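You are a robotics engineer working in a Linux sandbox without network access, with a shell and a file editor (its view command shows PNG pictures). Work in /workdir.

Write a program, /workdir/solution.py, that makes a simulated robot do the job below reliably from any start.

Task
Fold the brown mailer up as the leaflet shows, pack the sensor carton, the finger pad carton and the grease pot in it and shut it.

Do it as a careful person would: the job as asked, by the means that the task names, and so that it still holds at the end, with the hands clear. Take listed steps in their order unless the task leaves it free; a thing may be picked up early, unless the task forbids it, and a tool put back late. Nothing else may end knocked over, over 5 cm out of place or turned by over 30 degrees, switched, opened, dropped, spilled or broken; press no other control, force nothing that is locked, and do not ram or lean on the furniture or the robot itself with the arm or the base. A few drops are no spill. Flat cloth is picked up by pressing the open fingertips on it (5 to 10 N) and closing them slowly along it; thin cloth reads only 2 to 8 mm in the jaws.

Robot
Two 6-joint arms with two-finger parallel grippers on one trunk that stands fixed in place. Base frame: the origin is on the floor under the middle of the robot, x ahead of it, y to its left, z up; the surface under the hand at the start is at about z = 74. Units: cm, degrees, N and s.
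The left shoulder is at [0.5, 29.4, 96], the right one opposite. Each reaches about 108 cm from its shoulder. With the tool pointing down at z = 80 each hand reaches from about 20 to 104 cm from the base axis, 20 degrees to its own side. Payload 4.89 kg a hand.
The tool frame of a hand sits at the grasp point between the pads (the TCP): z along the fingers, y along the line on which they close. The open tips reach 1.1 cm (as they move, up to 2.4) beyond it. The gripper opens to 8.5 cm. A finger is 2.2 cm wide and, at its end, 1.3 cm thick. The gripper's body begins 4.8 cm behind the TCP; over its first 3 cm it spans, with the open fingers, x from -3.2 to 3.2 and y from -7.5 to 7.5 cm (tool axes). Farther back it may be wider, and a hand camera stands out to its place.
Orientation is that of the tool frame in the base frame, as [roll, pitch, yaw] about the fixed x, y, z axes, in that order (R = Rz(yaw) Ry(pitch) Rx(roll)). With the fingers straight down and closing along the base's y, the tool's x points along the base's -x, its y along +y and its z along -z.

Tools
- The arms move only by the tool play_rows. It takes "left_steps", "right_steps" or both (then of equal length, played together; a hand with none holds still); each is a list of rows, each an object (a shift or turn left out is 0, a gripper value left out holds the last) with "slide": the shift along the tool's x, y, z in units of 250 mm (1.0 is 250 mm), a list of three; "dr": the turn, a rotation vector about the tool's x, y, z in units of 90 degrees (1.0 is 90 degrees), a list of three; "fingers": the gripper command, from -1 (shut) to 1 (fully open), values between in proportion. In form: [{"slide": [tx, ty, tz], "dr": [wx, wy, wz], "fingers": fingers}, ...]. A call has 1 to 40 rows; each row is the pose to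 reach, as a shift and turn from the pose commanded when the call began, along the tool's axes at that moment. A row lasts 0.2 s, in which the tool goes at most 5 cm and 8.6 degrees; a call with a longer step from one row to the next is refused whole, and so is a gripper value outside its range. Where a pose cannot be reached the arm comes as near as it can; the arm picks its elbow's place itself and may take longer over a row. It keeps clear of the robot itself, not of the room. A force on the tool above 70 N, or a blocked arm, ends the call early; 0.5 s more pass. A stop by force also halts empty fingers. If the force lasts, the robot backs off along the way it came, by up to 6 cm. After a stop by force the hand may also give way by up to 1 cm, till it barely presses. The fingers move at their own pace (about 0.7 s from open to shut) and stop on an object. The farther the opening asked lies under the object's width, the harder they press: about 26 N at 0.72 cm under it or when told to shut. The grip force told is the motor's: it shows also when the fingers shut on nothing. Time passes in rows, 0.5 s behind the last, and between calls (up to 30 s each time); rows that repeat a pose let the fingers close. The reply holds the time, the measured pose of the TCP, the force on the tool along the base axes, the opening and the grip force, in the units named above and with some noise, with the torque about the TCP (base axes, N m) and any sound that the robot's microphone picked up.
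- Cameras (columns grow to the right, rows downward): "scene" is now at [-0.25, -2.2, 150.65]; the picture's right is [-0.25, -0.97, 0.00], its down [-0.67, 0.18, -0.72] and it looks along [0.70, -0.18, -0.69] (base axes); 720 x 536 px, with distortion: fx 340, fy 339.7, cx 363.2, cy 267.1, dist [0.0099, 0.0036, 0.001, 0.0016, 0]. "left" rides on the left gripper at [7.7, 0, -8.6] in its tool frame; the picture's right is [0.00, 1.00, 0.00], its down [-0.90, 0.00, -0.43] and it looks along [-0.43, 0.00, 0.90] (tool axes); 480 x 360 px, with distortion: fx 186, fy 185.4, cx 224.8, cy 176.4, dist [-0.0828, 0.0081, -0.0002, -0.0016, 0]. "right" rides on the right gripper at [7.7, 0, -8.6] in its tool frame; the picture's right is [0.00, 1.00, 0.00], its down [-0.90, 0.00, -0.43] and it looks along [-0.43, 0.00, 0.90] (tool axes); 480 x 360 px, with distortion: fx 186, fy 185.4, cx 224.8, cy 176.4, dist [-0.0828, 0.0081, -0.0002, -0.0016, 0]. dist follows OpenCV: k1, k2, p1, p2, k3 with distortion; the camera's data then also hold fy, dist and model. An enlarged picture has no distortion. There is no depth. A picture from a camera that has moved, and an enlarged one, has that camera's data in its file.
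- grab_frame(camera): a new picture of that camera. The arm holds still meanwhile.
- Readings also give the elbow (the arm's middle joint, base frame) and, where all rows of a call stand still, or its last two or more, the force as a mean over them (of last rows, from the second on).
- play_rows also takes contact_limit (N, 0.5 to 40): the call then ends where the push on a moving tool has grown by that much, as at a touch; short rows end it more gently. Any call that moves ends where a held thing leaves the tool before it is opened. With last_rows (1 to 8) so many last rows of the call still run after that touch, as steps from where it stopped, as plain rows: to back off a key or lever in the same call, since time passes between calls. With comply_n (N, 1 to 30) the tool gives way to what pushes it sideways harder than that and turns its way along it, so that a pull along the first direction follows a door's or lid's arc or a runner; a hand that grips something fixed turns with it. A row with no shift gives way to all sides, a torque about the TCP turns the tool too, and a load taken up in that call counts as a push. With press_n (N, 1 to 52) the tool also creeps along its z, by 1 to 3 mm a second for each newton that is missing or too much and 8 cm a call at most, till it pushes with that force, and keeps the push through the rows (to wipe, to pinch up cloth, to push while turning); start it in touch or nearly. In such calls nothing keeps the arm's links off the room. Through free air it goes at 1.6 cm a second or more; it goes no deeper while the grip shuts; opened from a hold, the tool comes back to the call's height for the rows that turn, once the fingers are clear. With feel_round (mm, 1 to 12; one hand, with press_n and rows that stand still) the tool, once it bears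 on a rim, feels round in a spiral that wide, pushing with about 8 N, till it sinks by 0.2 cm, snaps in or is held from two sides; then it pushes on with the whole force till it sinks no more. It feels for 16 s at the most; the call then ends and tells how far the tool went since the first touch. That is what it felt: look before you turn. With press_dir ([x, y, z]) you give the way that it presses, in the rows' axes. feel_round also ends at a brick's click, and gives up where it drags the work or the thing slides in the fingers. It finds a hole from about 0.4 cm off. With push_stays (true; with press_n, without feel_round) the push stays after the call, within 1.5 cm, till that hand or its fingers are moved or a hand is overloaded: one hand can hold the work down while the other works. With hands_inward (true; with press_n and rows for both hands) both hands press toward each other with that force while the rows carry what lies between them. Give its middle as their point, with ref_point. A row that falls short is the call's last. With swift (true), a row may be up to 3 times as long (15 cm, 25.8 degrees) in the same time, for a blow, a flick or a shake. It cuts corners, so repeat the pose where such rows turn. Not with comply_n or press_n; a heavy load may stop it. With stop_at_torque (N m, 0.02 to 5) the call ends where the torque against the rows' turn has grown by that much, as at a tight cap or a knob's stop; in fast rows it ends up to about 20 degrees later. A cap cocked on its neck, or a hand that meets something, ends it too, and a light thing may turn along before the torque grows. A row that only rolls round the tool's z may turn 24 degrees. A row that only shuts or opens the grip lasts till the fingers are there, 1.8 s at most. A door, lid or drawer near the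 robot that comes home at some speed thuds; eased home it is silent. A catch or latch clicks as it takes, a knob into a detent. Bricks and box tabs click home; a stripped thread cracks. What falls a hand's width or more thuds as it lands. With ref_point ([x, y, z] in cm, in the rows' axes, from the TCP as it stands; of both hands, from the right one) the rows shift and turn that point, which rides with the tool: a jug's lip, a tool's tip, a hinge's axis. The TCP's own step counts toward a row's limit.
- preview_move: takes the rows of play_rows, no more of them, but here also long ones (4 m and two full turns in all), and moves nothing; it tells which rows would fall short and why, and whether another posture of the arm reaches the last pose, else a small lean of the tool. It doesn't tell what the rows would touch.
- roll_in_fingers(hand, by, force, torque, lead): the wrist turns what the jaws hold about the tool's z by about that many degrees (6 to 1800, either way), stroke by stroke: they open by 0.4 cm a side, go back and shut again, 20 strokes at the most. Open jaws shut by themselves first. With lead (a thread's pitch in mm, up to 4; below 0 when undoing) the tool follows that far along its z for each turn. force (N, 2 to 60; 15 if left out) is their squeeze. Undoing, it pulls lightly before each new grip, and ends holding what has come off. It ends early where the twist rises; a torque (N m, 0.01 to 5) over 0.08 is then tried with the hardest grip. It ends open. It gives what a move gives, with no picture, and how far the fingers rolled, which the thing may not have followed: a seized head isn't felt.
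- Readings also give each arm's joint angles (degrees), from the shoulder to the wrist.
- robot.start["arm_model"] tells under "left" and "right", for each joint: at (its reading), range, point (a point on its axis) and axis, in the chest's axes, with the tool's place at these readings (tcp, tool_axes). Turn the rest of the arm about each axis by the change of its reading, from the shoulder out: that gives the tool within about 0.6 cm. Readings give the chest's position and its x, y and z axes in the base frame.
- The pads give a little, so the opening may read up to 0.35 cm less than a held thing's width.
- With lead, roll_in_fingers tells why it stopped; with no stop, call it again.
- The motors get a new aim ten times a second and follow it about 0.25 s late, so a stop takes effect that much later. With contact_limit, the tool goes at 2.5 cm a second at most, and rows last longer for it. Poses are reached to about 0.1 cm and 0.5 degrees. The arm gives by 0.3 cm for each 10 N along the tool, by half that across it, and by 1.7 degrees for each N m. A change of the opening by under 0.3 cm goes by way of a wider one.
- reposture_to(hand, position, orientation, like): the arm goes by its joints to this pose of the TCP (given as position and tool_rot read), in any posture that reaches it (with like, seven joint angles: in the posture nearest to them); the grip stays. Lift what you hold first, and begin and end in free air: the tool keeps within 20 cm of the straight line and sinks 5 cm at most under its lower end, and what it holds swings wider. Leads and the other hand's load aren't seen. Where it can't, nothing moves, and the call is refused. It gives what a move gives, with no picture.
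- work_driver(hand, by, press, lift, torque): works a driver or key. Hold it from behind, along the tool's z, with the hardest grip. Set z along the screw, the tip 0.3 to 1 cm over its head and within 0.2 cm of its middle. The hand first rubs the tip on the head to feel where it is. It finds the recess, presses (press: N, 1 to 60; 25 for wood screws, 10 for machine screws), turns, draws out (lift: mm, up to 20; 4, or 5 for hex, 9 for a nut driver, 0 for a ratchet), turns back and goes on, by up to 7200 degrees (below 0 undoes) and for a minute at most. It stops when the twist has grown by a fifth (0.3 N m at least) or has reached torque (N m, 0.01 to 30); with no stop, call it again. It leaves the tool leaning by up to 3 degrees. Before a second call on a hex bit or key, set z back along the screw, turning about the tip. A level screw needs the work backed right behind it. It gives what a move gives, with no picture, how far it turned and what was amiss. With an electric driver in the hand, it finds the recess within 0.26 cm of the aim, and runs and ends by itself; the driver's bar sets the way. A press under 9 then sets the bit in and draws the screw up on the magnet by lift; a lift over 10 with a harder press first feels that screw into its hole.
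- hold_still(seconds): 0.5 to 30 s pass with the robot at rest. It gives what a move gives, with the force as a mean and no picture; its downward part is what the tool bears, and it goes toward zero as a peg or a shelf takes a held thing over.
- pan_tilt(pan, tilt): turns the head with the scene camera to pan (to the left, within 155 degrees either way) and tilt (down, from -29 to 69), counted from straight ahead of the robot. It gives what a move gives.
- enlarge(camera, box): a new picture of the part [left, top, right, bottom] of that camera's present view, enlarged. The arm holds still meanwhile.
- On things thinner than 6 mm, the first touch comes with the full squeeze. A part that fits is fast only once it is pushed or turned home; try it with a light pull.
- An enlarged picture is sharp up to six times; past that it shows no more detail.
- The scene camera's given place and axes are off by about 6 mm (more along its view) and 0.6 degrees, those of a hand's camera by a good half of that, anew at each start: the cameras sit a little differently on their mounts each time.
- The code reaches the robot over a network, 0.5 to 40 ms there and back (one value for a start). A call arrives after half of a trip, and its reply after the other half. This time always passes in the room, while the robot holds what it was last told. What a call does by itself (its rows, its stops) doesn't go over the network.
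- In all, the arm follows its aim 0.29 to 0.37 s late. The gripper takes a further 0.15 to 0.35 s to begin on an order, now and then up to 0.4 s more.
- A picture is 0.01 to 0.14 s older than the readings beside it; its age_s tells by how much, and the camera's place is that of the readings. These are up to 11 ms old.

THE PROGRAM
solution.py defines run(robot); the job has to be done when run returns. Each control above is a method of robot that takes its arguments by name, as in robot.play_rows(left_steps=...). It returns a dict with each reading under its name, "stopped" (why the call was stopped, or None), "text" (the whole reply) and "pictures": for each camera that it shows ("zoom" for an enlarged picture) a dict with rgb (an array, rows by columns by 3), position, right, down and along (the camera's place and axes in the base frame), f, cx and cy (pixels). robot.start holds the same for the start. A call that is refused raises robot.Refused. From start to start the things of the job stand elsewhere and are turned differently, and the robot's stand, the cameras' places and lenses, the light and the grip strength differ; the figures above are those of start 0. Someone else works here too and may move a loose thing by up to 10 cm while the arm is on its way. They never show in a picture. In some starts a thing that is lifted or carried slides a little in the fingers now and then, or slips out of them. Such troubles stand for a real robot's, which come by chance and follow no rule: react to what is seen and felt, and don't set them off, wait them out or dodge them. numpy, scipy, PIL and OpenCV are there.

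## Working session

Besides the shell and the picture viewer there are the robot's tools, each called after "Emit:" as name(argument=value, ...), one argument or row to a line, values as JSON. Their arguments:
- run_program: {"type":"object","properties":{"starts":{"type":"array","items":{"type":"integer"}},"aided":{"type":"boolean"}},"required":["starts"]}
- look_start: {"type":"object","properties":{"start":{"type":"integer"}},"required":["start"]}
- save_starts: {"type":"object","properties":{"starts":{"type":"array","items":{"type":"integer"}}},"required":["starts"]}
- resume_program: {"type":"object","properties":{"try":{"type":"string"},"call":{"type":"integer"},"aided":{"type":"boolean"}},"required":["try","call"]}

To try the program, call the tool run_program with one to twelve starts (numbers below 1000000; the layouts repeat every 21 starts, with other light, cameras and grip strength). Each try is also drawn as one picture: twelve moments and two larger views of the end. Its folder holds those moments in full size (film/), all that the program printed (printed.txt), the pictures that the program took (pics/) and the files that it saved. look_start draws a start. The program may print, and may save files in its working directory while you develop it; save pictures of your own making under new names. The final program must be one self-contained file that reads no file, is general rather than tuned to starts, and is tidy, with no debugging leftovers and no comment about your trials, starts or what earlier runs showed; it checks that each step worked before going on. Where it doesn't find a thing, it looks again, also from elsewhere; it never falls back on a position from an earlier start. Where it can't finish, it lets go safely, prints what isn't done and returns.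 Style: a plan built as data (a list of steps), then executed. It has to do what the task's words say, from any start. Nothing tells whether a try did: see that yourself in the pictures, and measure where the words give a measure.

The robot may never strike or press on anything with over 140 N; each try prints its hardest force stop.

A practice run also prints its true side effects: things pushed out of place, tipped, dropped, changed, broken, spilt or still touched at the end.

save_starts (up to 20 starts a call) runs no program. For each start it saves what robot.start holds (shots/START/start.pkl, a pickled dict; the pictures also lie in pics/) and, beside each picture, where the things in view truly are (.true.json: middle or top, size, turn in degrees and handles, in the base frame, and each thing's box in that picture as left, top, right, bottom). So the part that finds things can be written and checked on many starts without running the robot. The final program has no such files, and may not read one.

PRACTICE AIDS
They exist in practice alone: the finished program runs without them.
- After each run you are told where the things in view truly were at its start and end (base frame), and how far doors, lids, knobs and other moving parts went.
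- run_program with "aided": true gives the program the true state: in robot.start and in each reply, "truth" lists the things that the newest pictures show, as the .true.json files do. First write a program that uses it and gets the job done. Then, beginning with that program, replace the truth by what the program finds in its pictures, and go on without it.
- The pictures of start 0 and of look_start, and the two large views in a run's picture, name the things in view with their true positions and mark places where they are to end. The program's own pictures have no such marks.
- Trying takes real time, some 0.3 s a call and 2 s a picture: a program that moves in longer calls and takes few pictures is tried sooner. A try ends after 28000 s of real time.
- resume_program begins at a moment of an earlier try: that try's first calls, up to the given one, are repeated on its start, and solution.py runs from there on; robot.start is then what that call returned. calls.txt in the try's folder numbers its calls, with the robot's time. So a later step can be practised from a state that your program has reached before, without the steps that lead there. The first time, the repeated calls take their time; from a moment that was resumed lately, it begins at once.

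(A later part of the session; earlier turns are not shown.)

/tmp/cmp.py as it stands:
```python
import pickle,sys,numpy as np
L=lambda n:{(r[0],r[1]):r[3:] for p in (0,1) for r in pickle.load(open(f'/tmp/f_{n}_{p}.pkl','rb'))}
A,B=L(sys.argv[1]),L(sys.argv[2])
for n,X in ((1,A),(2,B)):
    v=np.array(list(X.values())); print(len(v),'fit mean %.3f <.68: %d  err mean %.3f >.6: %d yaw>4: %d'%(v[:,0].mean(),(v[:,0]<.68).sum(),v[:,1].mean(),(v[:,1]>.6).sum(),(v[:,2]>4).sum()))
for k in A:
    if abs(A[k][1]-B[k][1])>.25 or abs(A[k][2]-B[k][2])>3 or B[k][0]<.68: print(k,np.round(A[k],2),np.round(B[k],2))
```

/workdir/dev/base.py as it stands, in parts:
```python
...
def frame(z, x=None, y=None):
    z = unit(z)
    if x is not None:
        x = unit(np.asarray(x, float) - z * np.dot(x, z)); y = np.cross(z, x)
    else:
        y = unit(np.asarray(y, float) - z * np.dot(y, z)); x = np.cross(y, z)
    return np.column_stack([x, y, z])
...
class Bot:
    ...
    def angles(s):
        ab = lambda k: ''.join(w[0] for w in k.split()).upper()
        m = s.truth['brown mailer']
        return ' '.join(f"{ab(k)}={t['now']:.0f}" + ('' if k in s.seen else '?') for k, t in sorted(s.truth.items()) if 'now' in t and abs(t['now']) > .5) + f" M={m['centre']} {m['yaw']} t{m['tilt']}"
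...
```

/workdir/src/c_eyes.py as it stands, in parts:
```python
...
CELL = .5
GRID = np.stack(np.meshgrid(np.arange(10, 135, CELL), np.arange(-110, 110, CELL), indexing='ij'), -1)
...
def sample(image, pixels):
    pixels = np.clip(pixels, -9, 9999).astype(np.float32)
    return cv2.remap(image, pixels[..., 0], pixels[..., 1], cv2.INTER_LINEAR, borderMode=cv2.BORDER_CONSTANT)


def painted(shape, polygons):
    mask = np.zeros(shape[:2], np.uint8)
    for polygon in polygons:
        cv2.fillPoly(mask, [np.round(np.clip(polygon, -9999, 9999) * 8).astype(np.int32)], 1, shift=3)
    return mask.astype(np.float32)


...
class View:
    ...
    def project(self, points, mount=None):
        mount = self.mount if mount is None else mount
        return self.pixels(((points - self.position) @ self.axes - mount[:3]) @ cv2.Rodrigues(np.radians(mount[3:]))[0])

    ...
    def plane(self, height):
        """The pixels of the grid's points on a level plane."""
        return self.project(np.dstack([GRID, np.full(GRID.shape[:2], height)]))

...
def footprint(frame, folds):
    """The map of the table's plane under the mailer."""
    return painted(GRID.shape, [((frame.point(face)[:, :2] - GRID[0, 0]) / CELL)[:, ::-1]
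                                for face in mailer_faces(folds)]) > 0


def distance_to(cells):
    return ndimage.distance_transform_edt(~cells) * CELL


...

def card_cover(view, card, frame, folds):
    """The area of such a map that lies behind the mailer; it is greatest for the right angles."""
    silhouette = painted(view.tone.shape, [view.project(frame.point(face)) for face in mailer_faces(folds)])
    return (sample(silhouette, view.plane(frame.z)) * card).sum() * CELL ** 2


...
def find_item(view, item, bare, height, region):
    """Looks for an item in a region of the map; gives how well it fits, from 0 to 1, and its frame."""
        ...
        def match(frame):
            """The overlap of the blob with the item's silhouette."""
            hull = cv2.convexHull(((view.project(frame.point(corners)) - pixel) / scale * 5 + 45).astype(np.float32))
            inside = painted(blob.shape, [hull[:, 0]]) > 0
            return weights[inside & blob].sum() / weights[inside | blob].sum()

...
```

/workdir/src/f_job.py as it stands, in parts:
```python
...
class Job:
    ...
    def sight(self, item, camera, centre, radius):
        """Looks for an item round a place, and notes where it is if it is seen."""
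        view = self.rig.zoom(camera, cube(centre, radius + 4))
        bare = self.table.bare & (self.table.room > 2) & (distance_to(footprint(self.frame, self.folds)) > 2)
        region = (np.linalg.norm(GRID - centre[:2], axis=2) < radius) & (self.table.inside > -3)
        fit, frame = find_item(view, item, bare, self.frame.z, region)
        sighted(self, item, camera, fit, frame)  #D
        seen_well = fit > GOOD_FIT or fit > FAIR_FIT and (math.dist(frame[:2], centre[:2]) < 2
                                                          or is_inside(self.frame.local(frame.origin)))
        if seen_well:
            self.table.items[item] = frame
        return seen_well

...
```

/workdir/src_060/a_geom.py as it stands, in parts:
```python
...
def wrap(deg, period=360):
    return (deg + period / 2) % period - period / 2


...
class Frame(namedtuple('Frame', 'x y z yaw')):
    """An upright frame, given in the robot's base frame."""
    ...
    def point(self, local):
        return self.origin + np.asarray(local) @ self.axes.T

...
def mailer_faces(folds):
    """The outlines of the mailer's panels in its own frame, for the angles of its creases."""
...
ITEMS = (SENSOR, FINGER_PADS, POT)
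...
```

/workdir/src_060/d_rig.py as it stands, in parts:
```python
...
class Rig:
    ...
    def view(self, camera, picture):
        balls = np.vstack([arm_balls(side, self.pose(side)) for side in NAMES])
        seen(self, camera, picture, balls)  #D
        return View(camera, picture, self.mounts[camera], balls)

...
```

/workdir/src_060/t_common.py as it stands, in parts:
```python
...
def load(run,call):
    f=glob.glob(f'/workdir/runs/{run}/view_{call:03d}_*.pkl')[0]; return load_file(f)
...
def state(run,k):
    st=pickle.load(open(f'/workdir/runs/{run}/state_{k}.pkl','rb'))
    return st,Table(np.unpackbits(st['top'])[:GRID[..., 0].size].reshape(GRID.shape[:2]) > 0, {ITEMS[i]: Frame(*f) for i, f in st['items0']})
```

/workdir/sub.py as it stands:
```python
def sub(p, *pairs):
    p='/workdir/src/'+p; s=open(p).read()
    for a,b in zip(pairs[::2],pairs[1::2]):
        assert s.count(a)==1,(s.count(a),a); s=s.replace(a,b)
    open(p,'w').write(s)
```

View /workdir/v.png

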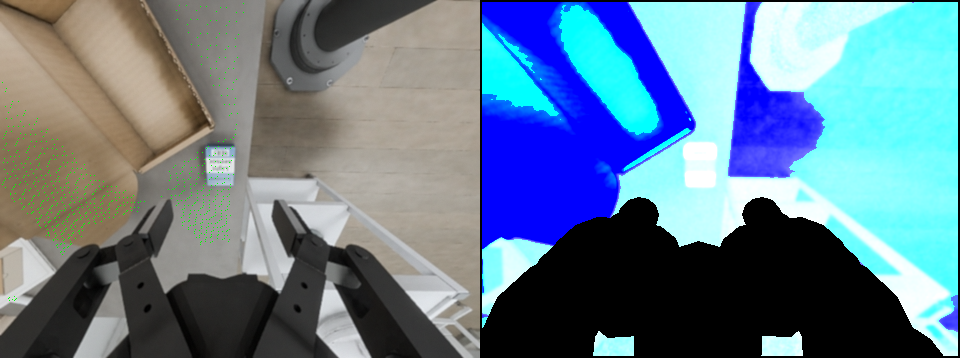

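```bash
cd /workdir && python3 - <<'EOF'
from sub import sub
sub('c_eyes.py',
'''def card_cover(view, card, frame, folds):
    """The area of such a map that lies behind the mailer; it is greatest for the right angles."""
    silhouette = painted(view.tone.shape, [view.project(frame.point(face)) for face in mailer_faces(folds)])
    return (sample(silhouette, view.plane(frame.z)) * card).sum() * CELL ** 2
''','''def behind_mailer(view, frame, folds):
    """The map of what the mailer hides from a view."""
    silhouette = painted(view.tone.shape, [view.project(frame.point(face)) for face in mailer_faces(folds)])
    return sample(silhouette, view.plane(frame.z))


def card_cover(view, card, frame, folds):
    """The area of a card map that lies behind the mailer; it is greatest for the right angles."""
    return (behind_mailer(view, frame, folds) * card).sum() * CELL ** 2
''')
sub('f_job.py',
"""        bare = self.table.bare & (self.table.room > 2) & (distance_to(footprint(self.frame, self.folds)) > 2)
""","""        covered = footprint(self.frame, self.folds) | (behind_mailer(view, self.frame, self.folds) > 0)
        bare = self.table.bare & (self.table.room > 2) & (distance_to(covered) > 2)
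""")
EOF
cat > src/t42.py <<'EOF'
import re
cases=[]
for f in sorted(glob.glob('/workdir/runs/059_*/log.txt')+glob.glob('/workdir/runs/06[01]*/log.txt')):
    step=0
    for l in open(f):
        if l.startswith('=='): step=int(l.split()[1])
        m=re.match(r'#(\d+) sight (\w) (\w+) ([\d.]+) .*e\[(\S+) (\S+) (\S+)\]',l)
        if m and step>0 and not ('307' in f and int(m[1])>295): cases.append((f.split('/')[-2],step,int(m[1]),float(m[4]),m[2]))
cases=[c for i,c in enumerate(cases) if c[3]<.85 or i%3==0]
part=int(sys.argv[1]); out=[[],[]]; few=0
for run,k,c,old,it in cases[part::2]:
    item=[i for i in ITEMS if i.name[0]==it][0]
    st,table=state(run,k); v=load(run,c); F=Frame(*v.d['frame']); t=v.d['truth'][item.name]
    for new in (0,1):
        cov=footprint(F, v.d['folds'])
        if new: cov=cov|(behind_mailer(v,F,v.d['folds'])>0)
        bare = table.bare & (table.room > 2) & (distance_to(cov) > 2)
        if new and (bare&(sample(v.clear,v.plane(74.))>.99)).sum()<300: print('few',run,c,(bare&(sample(v.clear,v.plane(74.))>.99)).sum())
        region=(np.linalg.norm(GRID - t['centre'][:2], axis=2) < 12) & (table.inside > -3)
        fit,fr=find_item(v,item,bare,74.,region)
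        out[new].append((run,c,old,fit,math.dist(fr[:2],t['centre'][:2]) if fr else 9,0 if item.round or not fr else abs(wrap(fr.yaw-t['yaw'],180))))
for new in (0,1): pickle.dump(out[new],open(f'/tmp/f_b{new}_{part}.pkl','wb'))
EOF
(./ot t42.py 0 & ./ot t42.py 1; wait) | tail -20; python3 /tmp/cmp.py b0 b1
```

```text
301 fit mean 0.913 <.68: 4  err mean 0.242 >.6: 8 yaw>4: 4
301 fit mean 0.922 <.68: 1  err mean 0.184 >.6: 5 yaw>4: 0
('059_start291', 313) [0.91 0.25 0.14] [0.93 0.21 3.43]
('060_start292', 317) [0.92 0.12 0.3 ] [0.92 0.11 3.98]
('060_start299', 347) [0.82 0.32 4.58] [0.79 0.22 0.52]
('060_start299', 428) [0.85 0.28 0.72] [0.54 0.28 0.93]
('061_start307', 287) [ 0.17  6.98 86.29] [0.87 0.23 0.12]
('061_start307', 291) [ 0.16  3.5  89.41] [0.88 0.2  0.25]
('061_start307', 295) [ 0.17  6.91 87.53] [0.89 0.2  0.27]
('061_start310', 372) [0.9  0.19 0.74] [0.93 0.16 3.75]
```

```bash
cd /workdir && (./ot t9.py 5 | tail -2 | cut -c1-200); ./build; rm -rf src_060; cp -r src src_062
```

```text
5 [g1 h5 in7] [f2 h4 in16] [s13 h7 in7] [f14 h7 in5] [g15 h7 in8] calls 363 26s
2202 lines
```

Emit:
run_program(
  starts=[312,313,314,315,316,317,318,326,327,328,329,332],
  aided=true,
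)

```text
start 312: the program ran to its end; ended at 1277 s after 517 calls; force stops 0; side effects: none; picture: runs/062_start312/film.png
truly, at the start (base frame, cm): brown mailer middle [83.6, -2.5, 74.1], turned 146.0 degrees; sensor carton middle [93.1, 19.0, 75.1], turned -34.0 degrees; brown mailer inside top [83.3, -2.8, 74.2], turned 146.0 degrees; finger pad carton middle [103.2, 8.5, 75.0], turned 62.0 degrees; grease pot middle [68.8, -31.4, 75.2], turned -62.0 degrees; brown mailer right inner wall middle [69.2, 7.1, 74.1], turned to -0.0 degrees (shut 90.0, open 0.0); brown mailer right front ear middle [78.6, 9.9, 74.1], turned to -0.0 degrees (shut 90.0, open 0.0); brown mailer right wall top middle [71.5, 5.6, 74.1], turned to -0.0 degrees (shut 90.0, open 0.0); brown mailer right outer wall middle [73.9, 4.0, 74.1], turned to -0.0 degrees (shut 90.0, open 0.0); brown mailer right back ear middle [70.2, -2.6, 74.1], turned to 0.0 degrees (shut 90.0, open 0.0); brown mailer front wall middle [87.8, 3.9, 74.1], turned to 0.0 degrees (shut 90.0, open 0.0); brown mailer tuck flap middle [71.0, -21.2, 74.1], turned to -0.0 degrees (shut 90.0, open 0.0); brown mailer right lid wing middle [66.5, -9.6, 74.1], turned to 0.0 degrees (shut 90.0, open 0.0); brown mailer lid middle [75.0, -15.2, 74.1], turned to -0.0 degrees (shut 90.0, open 0.0); brown mailer back wall middle [79.3, -8.9, 74.1], turned to -0.0 degrees (shut 90.0, open 0.0); brown mailer left lid wing middle [83.4, -21.0, 74.1], turned to 0.0 degrees (shut 90.0, open 0.0)
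truly, at the end (base frame, cm): brown mailer middle [64.2, -20.4, 74.1], turned -98.0 degrees; brown mailer right wall top middle [63.0, -29.2, 79.3], turned to 89.7 degrees (shut 90.0, open 0.0); brown mailer right outer wall middle [63.0, -29.4, 76.7], turned to 89.5 degrees (shut 90.0, open 0.0); brown mailer right lid wing middle [63.0, -28.6, 77.2], turned to 88.8 degrees (shut 90.0, open 0.0); brown mailer right inner wall middle [63.0, -28.9, 76.8], turned to 89.5 degrees (shut 90.0, open 0.0); brown mailer lid middle [64.2, -20.4, 79.1], turned to 90.8 degrees (shut 90.0, open 0.0); brown mailer front wall middle [59.1, -19.7, 76.7], turned to 89.0 degrees (shut 90.0, open 0.0); brown mailer tuck flap middle [59.3, -19.7, 76.6], turned to 88.8 degrees (shut 90.0, open 0.0); shallow arm cover middle [77.1, 62.9, 76.3], turned -135.0 degrees
truly, parts that move: brown mailer right inner wall turns from 90 (shut) to 0 (open) degrees: -0 at the start, -36.1 to 95.4 on the way, 89.5 at the end; brown mailer right front ear turns from 90 (shut) to 0 (open) degrees: -0 at the start, -55 to 153.8 on the way, 89.4 at the end; brown mailer right wall top turns from 90 (shut) to 0 (open) degrees: -0 at the start, -0 to 104.4 on the way, 89.7 at the end; brown mailer right outer wall turns from 90 (shut) to 0 (open) degrees: -0 at the start, -0.3 to 89.6 on the way, 89.5 at the end; brown mailer right back ear turns from 90 (shut) to 0 (open) degrees: 0 at the start, -41.9 to 157.8 on the way, 89.5 at the end; brown mailer front wall turns from 90 (shut) to 0 (open) degrees: 0 at the start, 0 to 156.3 on the way, 89 at the end; brown mailer tuck flap turns from 90 (shut) to 0 (open) degrees: -0 at the start, -1.2 to 138.4 on the way, 88.8 at the end; brown mailer right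 lid wing turns from 90 (shut) to 0 (open) degrees: 0 at the start, 0 to 147.6 on the way, 88.8 at the end
Trying to raise the front wall: the front wall is not seen where it should stand.
The mailer is folded, packed and shut.

start 313: the program ran to its end; ended at 1115 s after 453 calls; force stops 0; side effects: none; picture: runs/062_start313/film.png
truly, at the start (base frame, cm): brown mailer middle [71.7, -23.9, 74.1], turned 14.0 degrees; sensor carton middle [81.5, 5.7, 75.1], turned -17.0 degrees; brown mailer inside top [71.6, -23.5, 74.2], turned 14.0 degrees; finger pad carton middle [100.4, 8.3, 75.0], turned -123.0 degrees; grease pot middle [50.5, -30.8, 75.2], turned -150.0 degrees; brown mailer left front ear middle [62.8, -33.8, 74.1], turned to -0.0 degrees (shut 90.0, open 0.0); brown mailer left inner wall middle [54.9, -28.0, 74.1], turned to -0.0 degrees (shut 90.0, open 0.0); brown mailer left wall top middle [57.6, -27.3, 74.1], turned to -0.0 degrees (shut 90.0, open 0.0); brown mailer left outer wall middle [60.4, -26.7, 74.1], turned to -0.0 degrees (shut 90.0, open 0.0); brown mailer tuck flap middle [66.4, -2.0, 74.1], turned to -0.0 degrees (shut 90.0, open 0.0); brown mailer left back ear middle [59.2, -19.2, 74.1], turned to 0.0 degrees (shut 90.0, open 0.0); brown mailer front wall middle [73.5, -31.4, 74.1], turned to 0.0 degrees (shut 90.0, open 0.0); brown mailer lid middle [68.1, -9.1, 74.1], turned to -0.0 degrees (shut 90.0, open 0.0); brown mailer left lid wing middle [58.2, -11.3, 74.1], turned to 0.0 degrees (shut 90.0, open 0.0); brown mailer back wall middle [69.9, -16.4, 74.1], turned to -0.0 degrees (shut 90.0, open 0.0); brown mailer right lid wing middle [78.0, -6.5, 74.1], turned to 0.0 degrees (shut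 90.0, open 0.0)
truly, at the end (base frame, cm): brown mailer middle [64.3, -20.5, 74.1], turned -103.0 degrees; brown mailer right wall top middle [62.3, -29.1, 79.3], turned to 89.2 degrees (shut 90.0, open 0.0); brown mailer right outer wall middle [62.2, -29.3, 76.7], turned to 89.5 degrees (shut 90.0, open 0.0); brown mailer right lid wing middle [62.3, -28.5, 77.2], turned to 88.8 degrees (shut 90.0, open 0.0); brown mailer right inner wall middle [62.4, -28.8, 76.8], turned to 90.0 degrees (shut 90.0, open 0.0); brown mailer lid middle [64.3, -20.5, 79.1], turned to 90.8 degrees (shut 90.0, open 0.0); shallow arm cover middle [73.5, 66.5, 76.3], turned -135.0 degrees; brown mailer front wall middle [59.3, -19.3, 76.7], turned to 89.0 degrees (shut 90.0, open 0.0); brown mailer tuck flap middle [59.5, -19.3, 76.6], turned to 88.8 degrees (shut 90.0, open 0.0)
truly, parts that move: brown mailer left front ear turns from 90 (shut) to 0 (open) degrees: -0 at the start, -57.2 to 162.1 on the way, 89.4 at the end; brown mailer left inner wall turns from 90 (shut) to 0 (open) degrees: -0 at the start, -56.4 to 102.6 on the way, 89.9 at the end; brown mailer left wall top turns from 90 (shut) to 0 (open) degrees: -0 at the start, -0 to 111.2 on the way, 89.3 at the end; brown mailer left outer wall turns from 90 (shut) to 0 (open) degrees: -0 at the start, -0.3 to 90.4 on the way, 89.5 at the end; brown mailer tuck flap turns from 90 (shut) to 0 (open) degrees: -0 at the start, -2.3 to 139.2 on the way, 88.8 at the end; brown mailer left back ear turns from 90 (shut) to 0 (open) degrees: 0 at the start, -73.2 to 155.3 on the way, 89.5 at the end; brown mailer front wall turns from 90 (shut) to 0 (open) degrees: 0 at the start, 0 to 156.9 on the way, 89 at the end; brown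 mailer lid turns from 90 (shut) to 0 (open) degrees: -0 at the start, -72.9 to 90.9 on the way, 90.8 at the end
The mailer is folded, packed and shut.

start 314: the program ran to its end; ended at 1176 s after 470 calls; force stops 0; side effects: none; picture: runs/062_start314/film.png
truly, at the start (base frame, cm): brown mailer middle [64.6, -10.8, 74.1], turned -139.0 degrees; sensor carton middle [91.7, 11.7, 75.1], turned 118.0 degrees; brown mailer inside top [64.8, -11.1, 74.2], turned -139.0 degrees; finger pad carton middle [89.4, -2.0, 75.0], turned 8.0 degrees; grease pot middle [62.2, -35.2, 75.2], turned 171.0 degrees; brown mailer right lid wing middle [66.9, -29.1, 74.1], turned to 0.0 degrees (shut 90.0, open 0.0); mailer leaflet middle [93.5, -39.0, 87.3], turned -128.0 degrees; brown mailer left front ear middle [68.0, 2.1, 74.1], turned to -0.0 degrees (shut 90.0, open 0.0); brown mailer right back ear middle [61.1, -23.7, 74.1], turned to 0.0 degrees (shut 90.0, open 0.0); brown mailer front wall middle [59.6, -5.0, 74.1], turned to 0.0 degrees (shut 90.0, open 0.0); brown mailer tuck flap middle [79.2, -27.9, 74.1], turned to -0.0 degrees (shut 90.0, open 0.0); brown mailer lid middle [74.5, -22.4, 74.1], turned to -0.0 degrees (shut 90.0, open 0.0); masking tape middle [74.5, -69.8, 75.2], turned -135.0 degrees; brown mailer right inner wall middle [51.4, -22.0, 74.1], turned to -0.0 degrees (shut 90.0, open 0.0); brown mailer right wall top middle [53.5, -20.2, 74.1], turned to -0.0 degrees (shut 90.0, open 0.0); brown mailer left outer wall middle [73.4, -3.2, 74.1], turned to -0.0 degrees (shut 90.0, open 0.0)
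truly, at the end (base frame, cm): brown mailer middle [53.9, -23.0, 74.1], turned -102.0 degrees; brown mailer right wall top middle [52.0, -31.7, 79.3], turned to 92.5 degrees (shut 90.0, open 0.0); brown mailer right outer wall middle [52.0, -31.9, 76.7], turned to 89.5 degrees (shut 90.0, open 0.0); brown mailer right inner wall middle [52.1, -31.4, 76.8], turned to 86.7 degrees (shut 90.0, open 0.0); shallow arm cover middle [66.5, 59.4, 76.3], turned -135.0 degrees; brown mailer lid middle [53.8, -23.0, 79.1], turned to 90.7 degrees (shut 90.0, open 0.0); brown mailer front wall middle [48.8, -22.0, 76.7], turned to 87.8 degrees (shut 90.0, open 0.0); brown mailer tuck flap middle [49.0, -22.0, 76.6], turned to 88.8 degrees (shut 90.0, open 0.0); brown mailer back wall middle [58.8, -24.1, 76.7], turned to 91.5 degrees (shut 90.0, open 0.0); masking tape middle [74.5, -69.8, 75.2], turned -135.0 degrees; brown mailer left wall top middle [55.7, -14.4, 79.3], turned to 86.3 degrees (shut 90.0, open 0.0)
truly, parts that move: brown mailer right lid wing turns from 90 (shut) to 0 (open) degrees: 0 at the start, 0 to 151.8 on the way, 89.9 at the end; brown mailer left front ear turns from 90 (shut) to 0 (open) degrees: -0 at the start, -62 to 162.2 on the way, 89.4 at the end; brown mailer right back ear turns from 90 (shut) to 0 (open) degrees: 0 at the start, -16.8 to 152.1 on the way, 89.5 at the end; brown mailer front wall turns from 90 (shut) to 0 (open) degrees: 0 at the start, 0 to 158.2 on the way, 87.8 at the end; brown mailer tuck flap turns from 90 (shut) to 0 (open) degrees: -0 at the start, -3.8 to 139.7 on the way, 88.8 at the end; brown mailer lid turns from 90 (shut) to 0 (open) degrees: -0 at the start, -60.1 to 90.9 on the way, 90.7 at the end; brown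 mailer right inner wall turns from 90 (shut) to 0 (open) degrees: -0 at the start, -41.7 to 105.7 on the way, 86.7 at the end; brown mailer right wall top turns from 90 (shut) to 0 (open) degrees: -0 at the start, -0 to 104.4 on the way, 92.5 at the end
The mailer is folded, packed and shut.

start 315: the program ran to its end; ended at 1185 s after 482 calls; force stops 0; side effects: none; picture: runs/062_start315/film.png
truly, at the start (base frame, cm): brown mailer middle [76.9, -23.4, 74.1], turned 18.0 degrees; sensor carton middle [96.7, 7.2, 75.1], turned 80.0 degrees; brown mailer inside top [76.8, -23.1, 74.2], turned 18.0 degrees; finger pad carton middle [100.7, -6.7, 75.0], turned -49.0 degrees; grease pot middle [56.5, -39.6, 75.2], turned 38.0 degrees; brown mailer tuck flap middle [69.9, -2.0, 74.1], turned to -0.0 degrees (shut 90.0, open 0.0); brown mailer lid middle [72.2, -8.9, 74.1], turned to -0.0 degrees (shut 90.0, open 0.0); brown mailer left lid wing middle [62.5, -11.9, 74.1], turned to 0.0 degrees (shut 90.0, open 0.0); brown mailer right lid wing middle [81.8, -5.6, 74.1], turned to 0.0 degrees (shut 90.0, open 0.0); brown mailer left front ear middle [68.7, -34.0, 74.1], turned to -0.0 degrees (shut 90.0, open 0.0); brown mailer left inner wall middle [60.4, -28.8, 74.1], turned to -0.0 degrees (shut 90.0, open 0.0); brown mailer left wall top middle [63.1, -27.9, 74.1], turned to -0.0 degrees (shut 90.0, open 0.0); brown mailer left outer wall middle [65.8, -27.0, 74.1], turned to -0.0 degrees (shut 90.0, open 0.0); masking tape middle [81.5, -69.8, 75.2], turned -135.0 degrees; brown mailer back wall middle [74.5, -16.1, 74.1], turned to -0.0 degrees (shut 90.0, open 0.0); brown mailer front wall middle [79.2, -30.7, 74.1],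 turned to 0.0 degrees (shut 90.0, open 0.0)
truly, at the end (base frame, cm): brown mailer middle [61.4, -24.0, 74.1], turned -102.0 degrees; brown mailer right wall top middle [59.6, -32.7, 79.3], turned to 89.7 degrees (shut 90.0, open 0.0); brown mailer right outer wall middle [59.5, -32.9, 76.7], turned to 89.5 degrees (shut 90.0, open 0.0); brown mailer right lid wing middle [59.6, -32.0, 77.2], turned to 89.4 degrees (shut 90.0, open 0.0); brown mailer right inner wall middle [59.6, -32.4, 76.8], turned to 89.5 degrees (shut 90.0, open 0.0); brown mailer lid middle [61.4, -24.0, 79.1], turned to 90.7 degrees (shut 90.0, open 0.0); brown mailer front wall middle [56.4, -22.9, 76.7], turned to 89.0 degrees (shut 90.0, open 0.0); brown mailer tuck flap middle [56.6, -23.0, 76.6], turned to 88.8 degrees (shut 90.0, open 0.0); shallow arm cover middle [73.5, 59.4, 76.3], turned -135.0 degrees; brown mailer back wall middle [66.3, -25.0, 76.7], turned to 91.5 degrees (shut 90.0, open 0.0)
truly, parts that move: brown mailer tuck flap turns from 90 (shut) to 0 (open) degrees: -0 at the start, -1.8 to 138.5 on the way, 88.8 at the end; brown mailer lid turns from 90 (shut) to 0 (open) degrees: -0 at the start, -73.5 to 90.9 on the way, 90.7 at the end; brown mailer left lid wing turns from 90 (shut) to 0 (open) degrees: 0 at the start, 0 to 150.3 on the way, 88.9 at the end; brown mailer right lid wing turns from 90 (shut) to 0 (open) degrees: 0 at the start, 0 to 150.9 on the way, 89.4 at the end; brown mailer left front ear turns from 90 (shut) to 0 (open) degrees: -0 at the start, -60 to 155.8 on the way, 89.4 at the end; brown mailer left inner wall turns from 90 (shut) to 0 (open) degrees: -0 at the start, -46.3 to 105.1 on the way, 89.8 at the end; brown mailer left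 wall top turns from 90 (shut) to 0 (open) degrees: -0 at the start, -0 to 113.1 on the way, 89.4 at the end; brown mailer left outer wall turns from 90 (shut) to 0 (open) degrees: -0 at the start, -0.3 to 90 on the way, 89.5 at the end
The mailer is folded, packed and shut.

start 316: the program ran to its end; ended at 1173 s after 473 calls; force stops 0; side effects: none; picture: runs/062_start316/film.png
truly, at the start (base frame, cm): brown mailer middle [79.1, -15.7, 74.1], turned -148.0 degrees; sensor carton middle [98.4, -2.7, 75.1], turned -44.0 degrees; brown mailer inside top [79.3, -16.1, 74.2], turned -148.0 degrees; finger pad carton middle [104.3, -12.3, 75.0], turned -82.0 degrees; grease pot middle [59.4, -43.9, 75.2], turned -5.0 degrees; brown mailer right inner wall middle [64.4, -24.9, 74.1], turned to -0.0 degrees (shut 90.0, open 0.0); brown mailer right wall top middle [66.7, -23.4, 74.1], turned to -0.0 degrees (shut 90.0, open 0.0); brown mailer right outer wall middle [69.1, -21.9, 74.1], turned to -0.0 degrees (shut 90.0, open 0.0); brown mailer right back ear middle [73.7, -28.0, 74.1], turned to 0.0 degrees (shut 90.0, open 0.0); brown mailer front wall middle [75.0, -9.2, 74.1], turned to 0.0 degrees (shut 90.0, open 0.0); brown mailer right lid wing middle [78.6, -34.2, 74.1], turned to 0.0 degrees (shut 90.0, open 0.0); brown mailer right front ear middle [65.7, -15.2, 74.1], turned to -0.0 degrees (shut 90.0, open 0.0); brown mailer left front ear middle [84.5, -3.5, 74.1], turned to -0.0 degrees (shut 90.0, open 0.0)
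truly, at the end (base frame, cm): brown mailer middle [64.0, -27.1, 74.1], turned -101.0 degrees; brown mailer right wall top middle [62.3, -35.8, 79.3], turned to 90.0 degrees (shut 90.0, open 0.0); brown mailer right outer wall middle [62.3, -36.0, 76.7], turned to 89.5 degrees (shut 90.0, open 0.0); brown mailer right lid wing middle [62.3, -35.1, 77.2], turned to 90.2 degrees (shut 90.0, open 0.0); brown mailer right inner wall middle [62.4, -35.5, 76.8], turned to 89.2 degrees (shut 90.0, open 0.0); brown mailer lid middle [64.0, -27.1, 79.1], turned to 90.6 degrees (shut 90.0, open 0.0); brown mailer front wall middle [59.0, -26.1, 76.7], turned to 89.0 degrees (shut 90.0, open 0.0); brown mailer tuck flap middle [59.2, -26.1, 76.6], turned to 88.9 degrees (shut 90.0, open 0.0); shallow arm cover middle [73.5, 52.3, 76.3], turned -135.0 degrees; brown mailer back wall middle [69.0, -28.0, 76.7], turned to 91.5 degrees (shut 90.0, open 0.0); brown mailer left wall top middle [65.8, -18.3, 79.3], turned to 89.0 degrees (shut 90.0, open 0.0)
truly, parts that move: brown mailer right inner wall turns from 90 (shut) to 0 (open) degrees: -0 at the start, -55.2 to 91.4 on the way, 89.2 at the end; brown mailer right wall top turns from 90 (shut) to 0 (open) degrees: -0 at the start, -0 to 115.5 on the way, 90 at the end; brown mailer right outer wall turns from 90 (shut) to 0 (open) degrees: -0 at the start, -0.3 to 90.3 on the way, 89.5 at the end; brown mailer right back ear turns from 90 (shut) to 0 (open) degrees: 0 at the start, -42.3 to 155.7 on the way, 89.5 at the end; brown mailer front wall turns from 90 (shut) to 0 (open) degrees: 0 at the start, 0 to 157.5 on the way, 89 at the end; brown mailer right lid wing turns from 90 (shut) to 0 (open) degrees: 0 at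 the start, 0 to 152.2 on the way, 90.2 at the end; brown mailer right front ear turns from 90 (shut) to 0 (open) degrees: -0 at the start, -59.3 to 154.6 on the way, 89.4 at the end; brown mailer left front ear turns from 90 (shut) to 0 (open) degrees: -0 at the start, -59.3 to 155.6 on the way, 89.4 at the end
The mailer is folded, packed and shut.

start 317: the program ran to its end; ended at 1231 s after 488 calls; force stops 0; side effects: none; picture: runs/062_start317/film.png
truly, at the start (base frame, cm): brown mailer middle [55.7, 56.0, 74.1], turned -136.0 degrees; sensor carton middle [47.3, 74.8, 75.1], turned 6.0 degrees; brown mailer inside top [55.9, 55.7, 74.2], turned -136.0 degrees; finger pad carton middle [59.7, 80.1, 75.0], turned 99.0 degrees; grease pot middle [47.0, 13.1, 75.2], turned -55.0 degrees; shallow arm cover middle [0.0, 99.0, 76.3], turned -90.0 degrees
truly, at the end (base frame, cm): brown mailer middle [53.5, 22.8, 74.1], turned -74.0 degrees; sensor carton middle [55.4, 17.9, 75.3], turned -74.0 degrees; grease pot middle [53.8, 23.2, 75.4], turned -24.0 degrees; brown mailer left wall top middle [51.0, 31.3, 79.3], turned to 90.4 degrees (shut 90.0, open 0.0); brown mailer left outer wall middle [51.0, 31.5, 76.7], turned to 89.5 degrees (shut 90.0, open 0.0); brown mailer left lid wing middle [51.1, 30.7, 77.2], turned to 88.8 degrees (shut 90.0, open 0.0); brown mailer left inner wall middle [51.1, 31.0, 76.8], turned to 88.8 degrees (shut 90.0, open 0.0); brown mailer left front ear middle [48.2, 30.4, 76.6], turned to 89.4 degrees (shut 90.0, open 0.0); brown mailer lid middle [53.5, 22.8, 79.1], turned to 90.8 degrees (shut 90.0, open 0.0); brown mailer back wall middle [58.4, 24.2, 76.7], turned to 91.5 degrees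 (shut 90.0, open 0.0); brown mailer front wall middle [48.6, 21.3, 76.7], turned to 89.0 degrees (shut 90.0, open 0.0); brown mailer tuck flap middle [48.8, 21.4, 76.6], turned to 88.8 degrees (shut 90.0, open 0.0); brown mailer right wall top middle [56.0, 14.2, 79.3], turned to 92.2 degrees (shut 90.0, open 0.0); brown mailer right lid wing middle [55.8, 14.8, 77.2], turned to 88.8 degrees (shut 90.0, open 0.0)
truly, parts that move: brown mailer right outer wall turns from 90 (shut) to 0 (open) degrees: -0 at the start, -0.3 to 90.3 on the way, 89.5 at the end; brown mailer right wall top turns from 90 (shut) to 0 (open) degrees: -0 at the start, -0 to 105.1 on the way, 92.2 at the end; brown mailer right front ear turns from 90 (shut) to 0 (open) degrees: -0 at the start, -60.2 to 155.3 on the way, 89.4 at the end; brown mailer right inner wall turns from 90 (shut) to 0 (open) degrees: -0 at the start, -41.6 to 105.2 on the way, 87 at the end; brown mailer right back ear turns from 90 (shut) to 0 (open) degrees: 0 at the start, -52.7 to 156 on the way, 89.5 at the end; brown mailer front wall turns from 90 (shut) to 0 (open) degrees: 0 at the start, 0 to 157.7 on the way, 89 at the end; brown mailer back wall turns from 90 (shut) to 0 (open) degrees: -0 at the start, -0 to 155.7 on the way, 91.5 at the end; brown mailer right lid wing turns from 90 (shut) to 0 (open) degrees: 0 at the start, 0 to 147.4 on the way, 88.8 at the end
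Trying to raise the back wall: the back wall is not seen where it should stand.
The mailer is folded, packed and shut.

start 318: the program ran to its end; ended at 1203 s after 479 calls; force stops 0; side effects: none; picture: runs/062_start318/film.png
truly, at the start (base frame, cm): brown mailer middle [81.5, -19.0, 74.1], turned 43.0 degrees; sensor carton middle [86.6, 11.0, 75.1], turned 0.0 degrees; brown mailer inside top [81.2, -18.7, 74.2], turned 43.0 degrees; finger pad carton middle [91.8, 2.5, 75.0], turned -129.0 degrees; grease pot middle [47.0, -21.2, 75.2], turned 103.0 degrees; brown mailer left inner wall middle [68.9, -30.8, 74.1], turned to -0.0 degrees (shut 90.0, open 0.0); brown mailer left back ear middle [68.2, -21.0, 74.1], turned to 0.0 degrees (shut 90.0, open 0.0); brown mailer left wall top middle [70.9, -28.9, 74.1], turned to -0.0 degrees (shut 90.0, open 0.0); brown mailer left lid wing middle [63.5, -14.7, 74.1], turned to 0.0 degrees (shut 90.0, open 0.0); brown mailer left outer wall middle [72.9, -27.0, 74.1], turned to -0.0 degrees (shut 90.0, open 0.0); brown mailer tuck flap middle [66.0, -2.5, 74.1], turned to -0.0 degrees (shut 90.0, open 0.0); brown mailer left front ear middle [78.6, -32.0, 74.1], turned to -0.0 degrees (shut 90.0, open 0.0); brown mailer right lid wing middle [78.3, -0.7, 74.1], turned to 0.0 degrees (shut 90.0, open 0.0); brown mailer lid middle [71.0, -7.8, 74.1], turned to -0.0 degrees (shut 90.0, open 0.0); brown mailer back wall middle [76.2, -13.3, 74.1], turned to -0.0 degrees (shut 90.0, open 0.0); brown mailer front wall middle [86.7, -24.5, 74.1], turned to 0.0 degrees (shut 90.0, open 0.0)
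truly, at the end (base frame, cm): brown mailer middle [62.2, -16.1, 74.1], turned -102.0 degrees; brown mailer right wall top middle [60.3, -24.7, 79.3], turned to 89.8 degrees (shut 90.0, open 0.0); shallow arm cover middle [70.0, 62.9, 76.3], turned -135.0 degrees; brown mailer right outer wall middle [60.2, -25.0, 76.7], turned to 89.5 degrees (shut 90.0, open 0.0); brown mailer right lid wing middle [60.3, -24.1, 77.2], turned to 89.7 degrees (shut 90.0, open 0.0); brown mailer right inner wall middle [60.3, -24.5, 76.8], turned to 89.4 degrees (shut 90.0, open 0.0); brown mailer lid middle [62.1, -16.1, 79.1], turned to 90.7 degrees (shut 90.0, open 0.0)
truly, parts that move: brown mailer left inner wall turns from 90 (shut) to 0 (open) degrees: -0 at the start, -55.1 to 106.4 on the way, 89.3 at the end; brown mailer left back ear turns from 90 (shut) to 0 (open) degrees: 0 at the start, -73.3 to 147.4 on the way, 89.5 at the end; brown mailer left wall top turns from 90 (shut) to 0 (open) degrees: -0 at the start, -0.2 to 111.2 on the way, 89.9 at the end; brown mailer left lid wing turns from 90 (shut) to 0 (open) degrees: 0 at the start, 0 to 146 on the way, 88.8 at the end; brown mailer left outer wall turns from 90 (shut) to 0 (open) degrees: -0 at the start, -0.3 to 90.3 on the way, 89.5 at the end; brown mailer tuck flap turns from 90 (shut) to 0 (open) degrees: -0 at the start, -3.9 to 139.8 on the way, 88.8 at the end; brown mailer left front ear turns from 90 (shut) to 0 (open) degrees: -0 at the start, -59.8 to 161.9 on the way, 89.4 at the end; brown mailer right lid wing turns from 90 (shut) to 0 (open) degrees: 0 at the start, 0 to 151.3 on the way, 89.7 at the end
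The mailer is folded, packed and shut.

start 326: the program ran to its end; ended at 1173 s after 468 calls; force stops 0; side effects: none; picture: runs/062_start326/film.png
truly, at the start (base frame, cm): brown mailer middle [60.6, 52.3, 74.1], turned 95.0 degrees; sensor carton middle [54.8, 79.3, 75.1], turned 178.0 degrees; brown mailer inside top [60.2, 52.2, 74.2], turned 95.0 degrees; finger pad carton middle [44.0, 76.5, 75.0], turned -173.0 degrees; grease pot middle [56.7, 16.8, 75.2], turned 169.0 degrees; brown mailer right lid wing middle [44.4, 61.2, 74.1], turned to 0.0 degrees (shut 90.0, open 0.0); brown mailer left inner wall middle [62.0, 35.0, 74.1], turned to -0.0 degrees (shut 90.0, open 0.0); brown mailer right inner wall middle [59.3, 69.5, 74.1], turned to -0.0 degrees (shut 90.0, open 0.0); brown mailer right back ear middle [52.2, 62.7, 74.1], turned to 0.0 degrees (shut 90.0, open 0.0); brown mailer left lid wing middle [46.1, 40.9, 74.1], turned to 0.0 degrees (shut 90.0, open 0.0); brown mailer left wall top middle [61.8, 37.8, 74.1], turned to -0.0 degrees (shut 90.0, open 0.0); brown mailer left back ear middle [54.0, 40.7, 74.1], turned to 0.0 degrees (shut 90.0, open 0.0); brown mailer right wall top middle [59.5, 66.8, 74.1], turned to -0.0 degrees (shut 90.0, open 0.0)
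truly, at the end (base frame, cm): brown mailer middle [45.9, 27.0, 74.1], turned -75.0 degrees; sensor carton middle [47.5, 21.9, 75.3], turned 106.0 degrees; brown mailer inside top [46.3, 27.1, 74.2], turned -75.0 degrees; grease pot middle [46.2, 27.4, 75.4], turned -161.0 degrees; brown mailer left wall top middle [43.6, 35.6, 79.3], turned to 89.9 degrees (shut 90.0, open 0.0); brown mailer left lid wing middle [43.7, 34.9, 77.2], turned to 89.2 degrees (shut 90.0, open 0.0); brown mailer left outer wall middle [43.6, 35.8, 76.7], turned to 89.5 degrees (shut 90.0, open 0.0); brown mailer left inner wall middle [43.7, 35.3, 76.8], turned to 89.3 degrees (shut 90.0, open 0.0); brown mailer left front ear middle [40.8, 34.8, 76.6], turned to 89.4 degrees (shut 90.0, open 0.0); brown mailer lid middle [45.9, 27.0, 79.1], turned to 90.7 degrees (shut 90.0, open 0.0); brown mailer back wall middle [50.8, 28.3, 76.7], turned to 91.5 degrees (shut 90.0, open 0.0); brown mailer tuck flap middle [41.1, 25.7, 76.6], turned to 88.8 degrees (shut 90.0, open 0.0); brown mailer front wall middle [40.9, 25.7, 76.7], turned to 89.0 degrees (shut 90.0, open 0.0); brown mailer right wall top middle [48.2, 18.4, 79.3], turned to 89.4 degrees (shut 90.0, open 0.0); brown mailer right lid wing middle [47.9, 18.9, 77.2], turned to 88.8 degrees (shut 90.0, open 0.0); brown mailer right inner wall middle [48.1, 18.7, 76.8], turned to 89.8 degrees (shut 90.0, open 0.0)
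truly, parts that move: brown mailer right lid wing turns from 90 (shut) to 0 (open) degrees: 0 at the start, 0 to 148 on the way, 88.8 at the end; brown mailer left inner wall turns from 90 (shut) to 0 (open) degrees: -0 at the start, -50.9 to 91.6 on the way, 89.3 at the end; brown mailer right inner wall turns from 90 (shut) to 0 (open) degrees: -0 at the start, -49.9 to 105.5 on the way, 89.8 at the end; brown mailer right back ear turns from 90 (shut) to 0 (open) degrees: 0 at the start, -72.4 to 155 on the way, 89.5 at the end; brown mailer left lid wing turns from 90 (shut) to 0 (open) degrees: 0 at the start, 0 to 150.6 on the way, 89.2 at the end; brown mailer left wall top turns from 90 (shut) to 0 (open) degrees: -0 at the start, -0.4 to 112.9 on the way, 89.9 at the end; brown mailer left back ear turns from 90 (shut) to 0 (open) degrees: 0 at the start, -40.5 to 149.8 on the way, 89.5 at the end; brown mailer right wall top turns from 90 (shut) to 0 (open) degrees: -0 at the start, -0 to 111.3 on the way, 89.4 at the end
The mailer is folded, packed and shut.

start 327: the program ran to its end; ended at 1169 s after 482 calls; force stops 1, the hardest at 70 N; side effects: none; picture: runs/062_start327/film.png
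truly, at the start (base frame, cm): brown mailer middle [64.6, 37.9, 74.1], turned -114.0 degrees; sensor carton middle [54.9, 72.5, 75.1], turned 137.0 degrees; brown mailer inside top [65.0, 37.7, 74.2], turned -114.0 degrees; finger pad carton middle [81.7, 70.7, 75.0], turned -57.0 degrees; grease pot middle [69.2, 6.8, 75.2], turned -130.0 degrees; brown mailer left front ear middle [62.3, 51.1, 74.1], turned to -0.0 degrees (shut 90.0, open 0.0); brown mailer right inner wall middle [57.5, 22.1, 74.1], turned to -0.0 degrees (shut 90.0, open 0.0); brown mailer front wall middle [57.6, 41.1, 74.1], turned to 0.0 degrees (shut 90.0, open 0.0); brown mailer right wall top middle [58.6, 24.7, 74.1], turned to -0.0 degrees (shut 90.0, open 0.0); brown mailer left wall top middle [70.6, 51.1, 74.1], turned to -0.0 degrees (shut 90.0, open 0.0); brown mailer left inner wall middle [71.7, 53.6, 74.1], turned to -0.0 degrees (shut 90.0, open 0.0); brown mailer left outer wall middle [69.4, 48.5, 74.1], turned to -0.0 degrees (shut 90.0, open 0.0); brown mailer right outer wall middle [59.8, 27.2, 74.1], turned to -0.0 degrees (shut 90.0, open 0.0); brown mailer right front ear middle [53.2, 30.9, 74.1], turned to -0.0 degrees (shut 90.0, open 0.0); brown mailer right back ear middle [66.9, 24.7, 74.1], turned to 0.0 degrees (shut 90.0, open 0.0)
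truly, at the end (base frame, cm): brown mailer middle [60.0, 26.3, 74.1], turned -73.0 degrees; brown mailer left wall top middle [57.4, 34.8, 79.3], turned to 91.6 degrees (shut 90.0, open 0.0); brown mailer left outer wall middle [57.4, 35.0, 76.7], turned to 89.5 degrees (shut 90.0, open 0.0); brown mailer left lid wing middle [57.5, 34.2, 77.2], turned to 88.8 degrees (shut 90.0, open 0.0); brown mailer left inner wall middle [57.5, 34.5, 76.8], turned to 87.6 degrees (shut 90.0, open 0.0); brown mailer lid middle [60.0, 26.3, 79.1], turned to 90.8 degrees (shut 90.0, open 0.0); brown mailer front wall middle [55.1, 24.8, 76.7], turned to 89.0 degrees (shut 90.0, open 0.0); brown mailer tuck flap middle [55.3, 24.9, 76.6], turned to 88.8 degrees (shut 90.0, open 0.0); brown mailer back wall middle [64.8, 27.8, 76.7], turned to 91.5 degrees (shut 90.0, open 0.0); brown mailer right wall top middle [62.6, 17.8, 79.3], turned to 92.5 degrees (shut 90.0, open 0.0); brown mailer right lid wing middle [62.3, 18.4, 77.2], turned to 88.8 degrees (shut 90.0, open 0.0); brown mailer right inner wall middle [62.5, 18.1, 76.7], turned to 86.7 degrees (shut 90.0, open 0.0)
truly, parts that move: brown mailer left front ear turns from 90 (shut) to 0 (open) degrees: -0 at the start, -62.1 to 158.6 on the way, 89.4 at the end; brown mailer right inner wall turns from 90 (shut) to 0 (open) degrees: -0 at the start, -69.6 to 100.3 on the way, 86.7 at the end; brown mailer front wall turns from 90 (shut) to 0 (open) degrees: 0 at the start, 0 to 158.3 on the way, 89 at the end; brown mailer right wall top turns from 90 (shut) to 0 (open) degrees: -0 at the start, -0 to 123.7 on the way, 92.5 at the end; brown mailer left wall top turns from 90 (shut) to 0 (open) degrees: -0 at the start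, -0 to 111 on the way, 91.6 at the end; brown mailer left inner wall turns from 90 (shut) to 0 (open) degrees: -0 at the start, -45.6 to 102.3 on the way, 87.6 at the end; brown mailer left outer wall turns from 90 (shut) to 0 (open) degrees: -0 at the start, -0.3 to 90.5 on the way, 89.5 at the end; brown mailer right outer wall turns from 90 (shut) to 0 (open) degrees: -0 at the start, -0.3 to 90 on the way, 89.5 at the end
Trying to lock the right side wall: stopped in row 6 (left hand): the force on the tool passed its limit at 70 N (the readings are from after the stop); the commanded pose is now the measured one.
The finger pad carton has slipped from the fingers.
Trying to shut the lid: the lid has caught on something.
The mailer is folded, packed and shut.

start 328: the program ran to its end; ended at 1172 s after 474 calls; force stops 0; side effects: none; picture: runs/062_start328/film.png
truly, at the start (base frame, cm): brown mailer middle [77.7, -16.5, 74.1], turned 70.0 degrees; sensor carton middle [84.3, 7.9, 75.1], turned -88.0 degrees; brown mailer inside top [77.4, -16.4, 74.2], turned 70.0 degrees; finger pad carton middle [96.0, 10.7, 75.0], turned 144.0 degrees; grease pot middle [51.8, -25.1, 75.2], turned -15.0 degrees; brown mailer left inner wall middle [71.9, -32.8, 74.1], turned to -0.0 degrees (shut 90.0, open 0.0); brown mailer left wall top middle [72.8, -30.2, 74.1], turned to -0.0 degrees (shut 90.0, open 0.0); brown mailer left outer wall middle [73.8, -27.5, 74.1], turned to -0.0 degrees (shut 90.0, open 0.0); brown mailer left back ear middle [66.9, -24.3, 74.1], turned to 0.0 degrees (shut 90.0, open 0.0); brown mailer left front ear middle [81.1, -29.4, 74.1], turned to -0.0 degrees (shut 90.0, open 0.0); brown mailer left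 lid wing middle [59.8, -20.8, 74.1], turned to 0.0 degrees (shut 90.0, open 0.0); brown mailer back wall middle [70.5, -13.9, 74.1], turned to -0.0 degrees (shut 90.0, open 0.0); brown mailer front wall middle [84.9, -19.1, 74.1], turned to 0.0 degrees (shut 90.0, open 0.0); brown mailer lid middle [63.3, -11.3, 74.1], turned to -0.0 degrees (shut 90.0, open 0.0); brown mailer right lid wing middle [66.7, -1.7, 74.1], turned to 0.0 degrees (shut 90.0, open 0.0); brown mailer tuck flap middle [56.5, -8.8, 74.1], turned to -0.0 degrees (shut 90.0, open 0.0)
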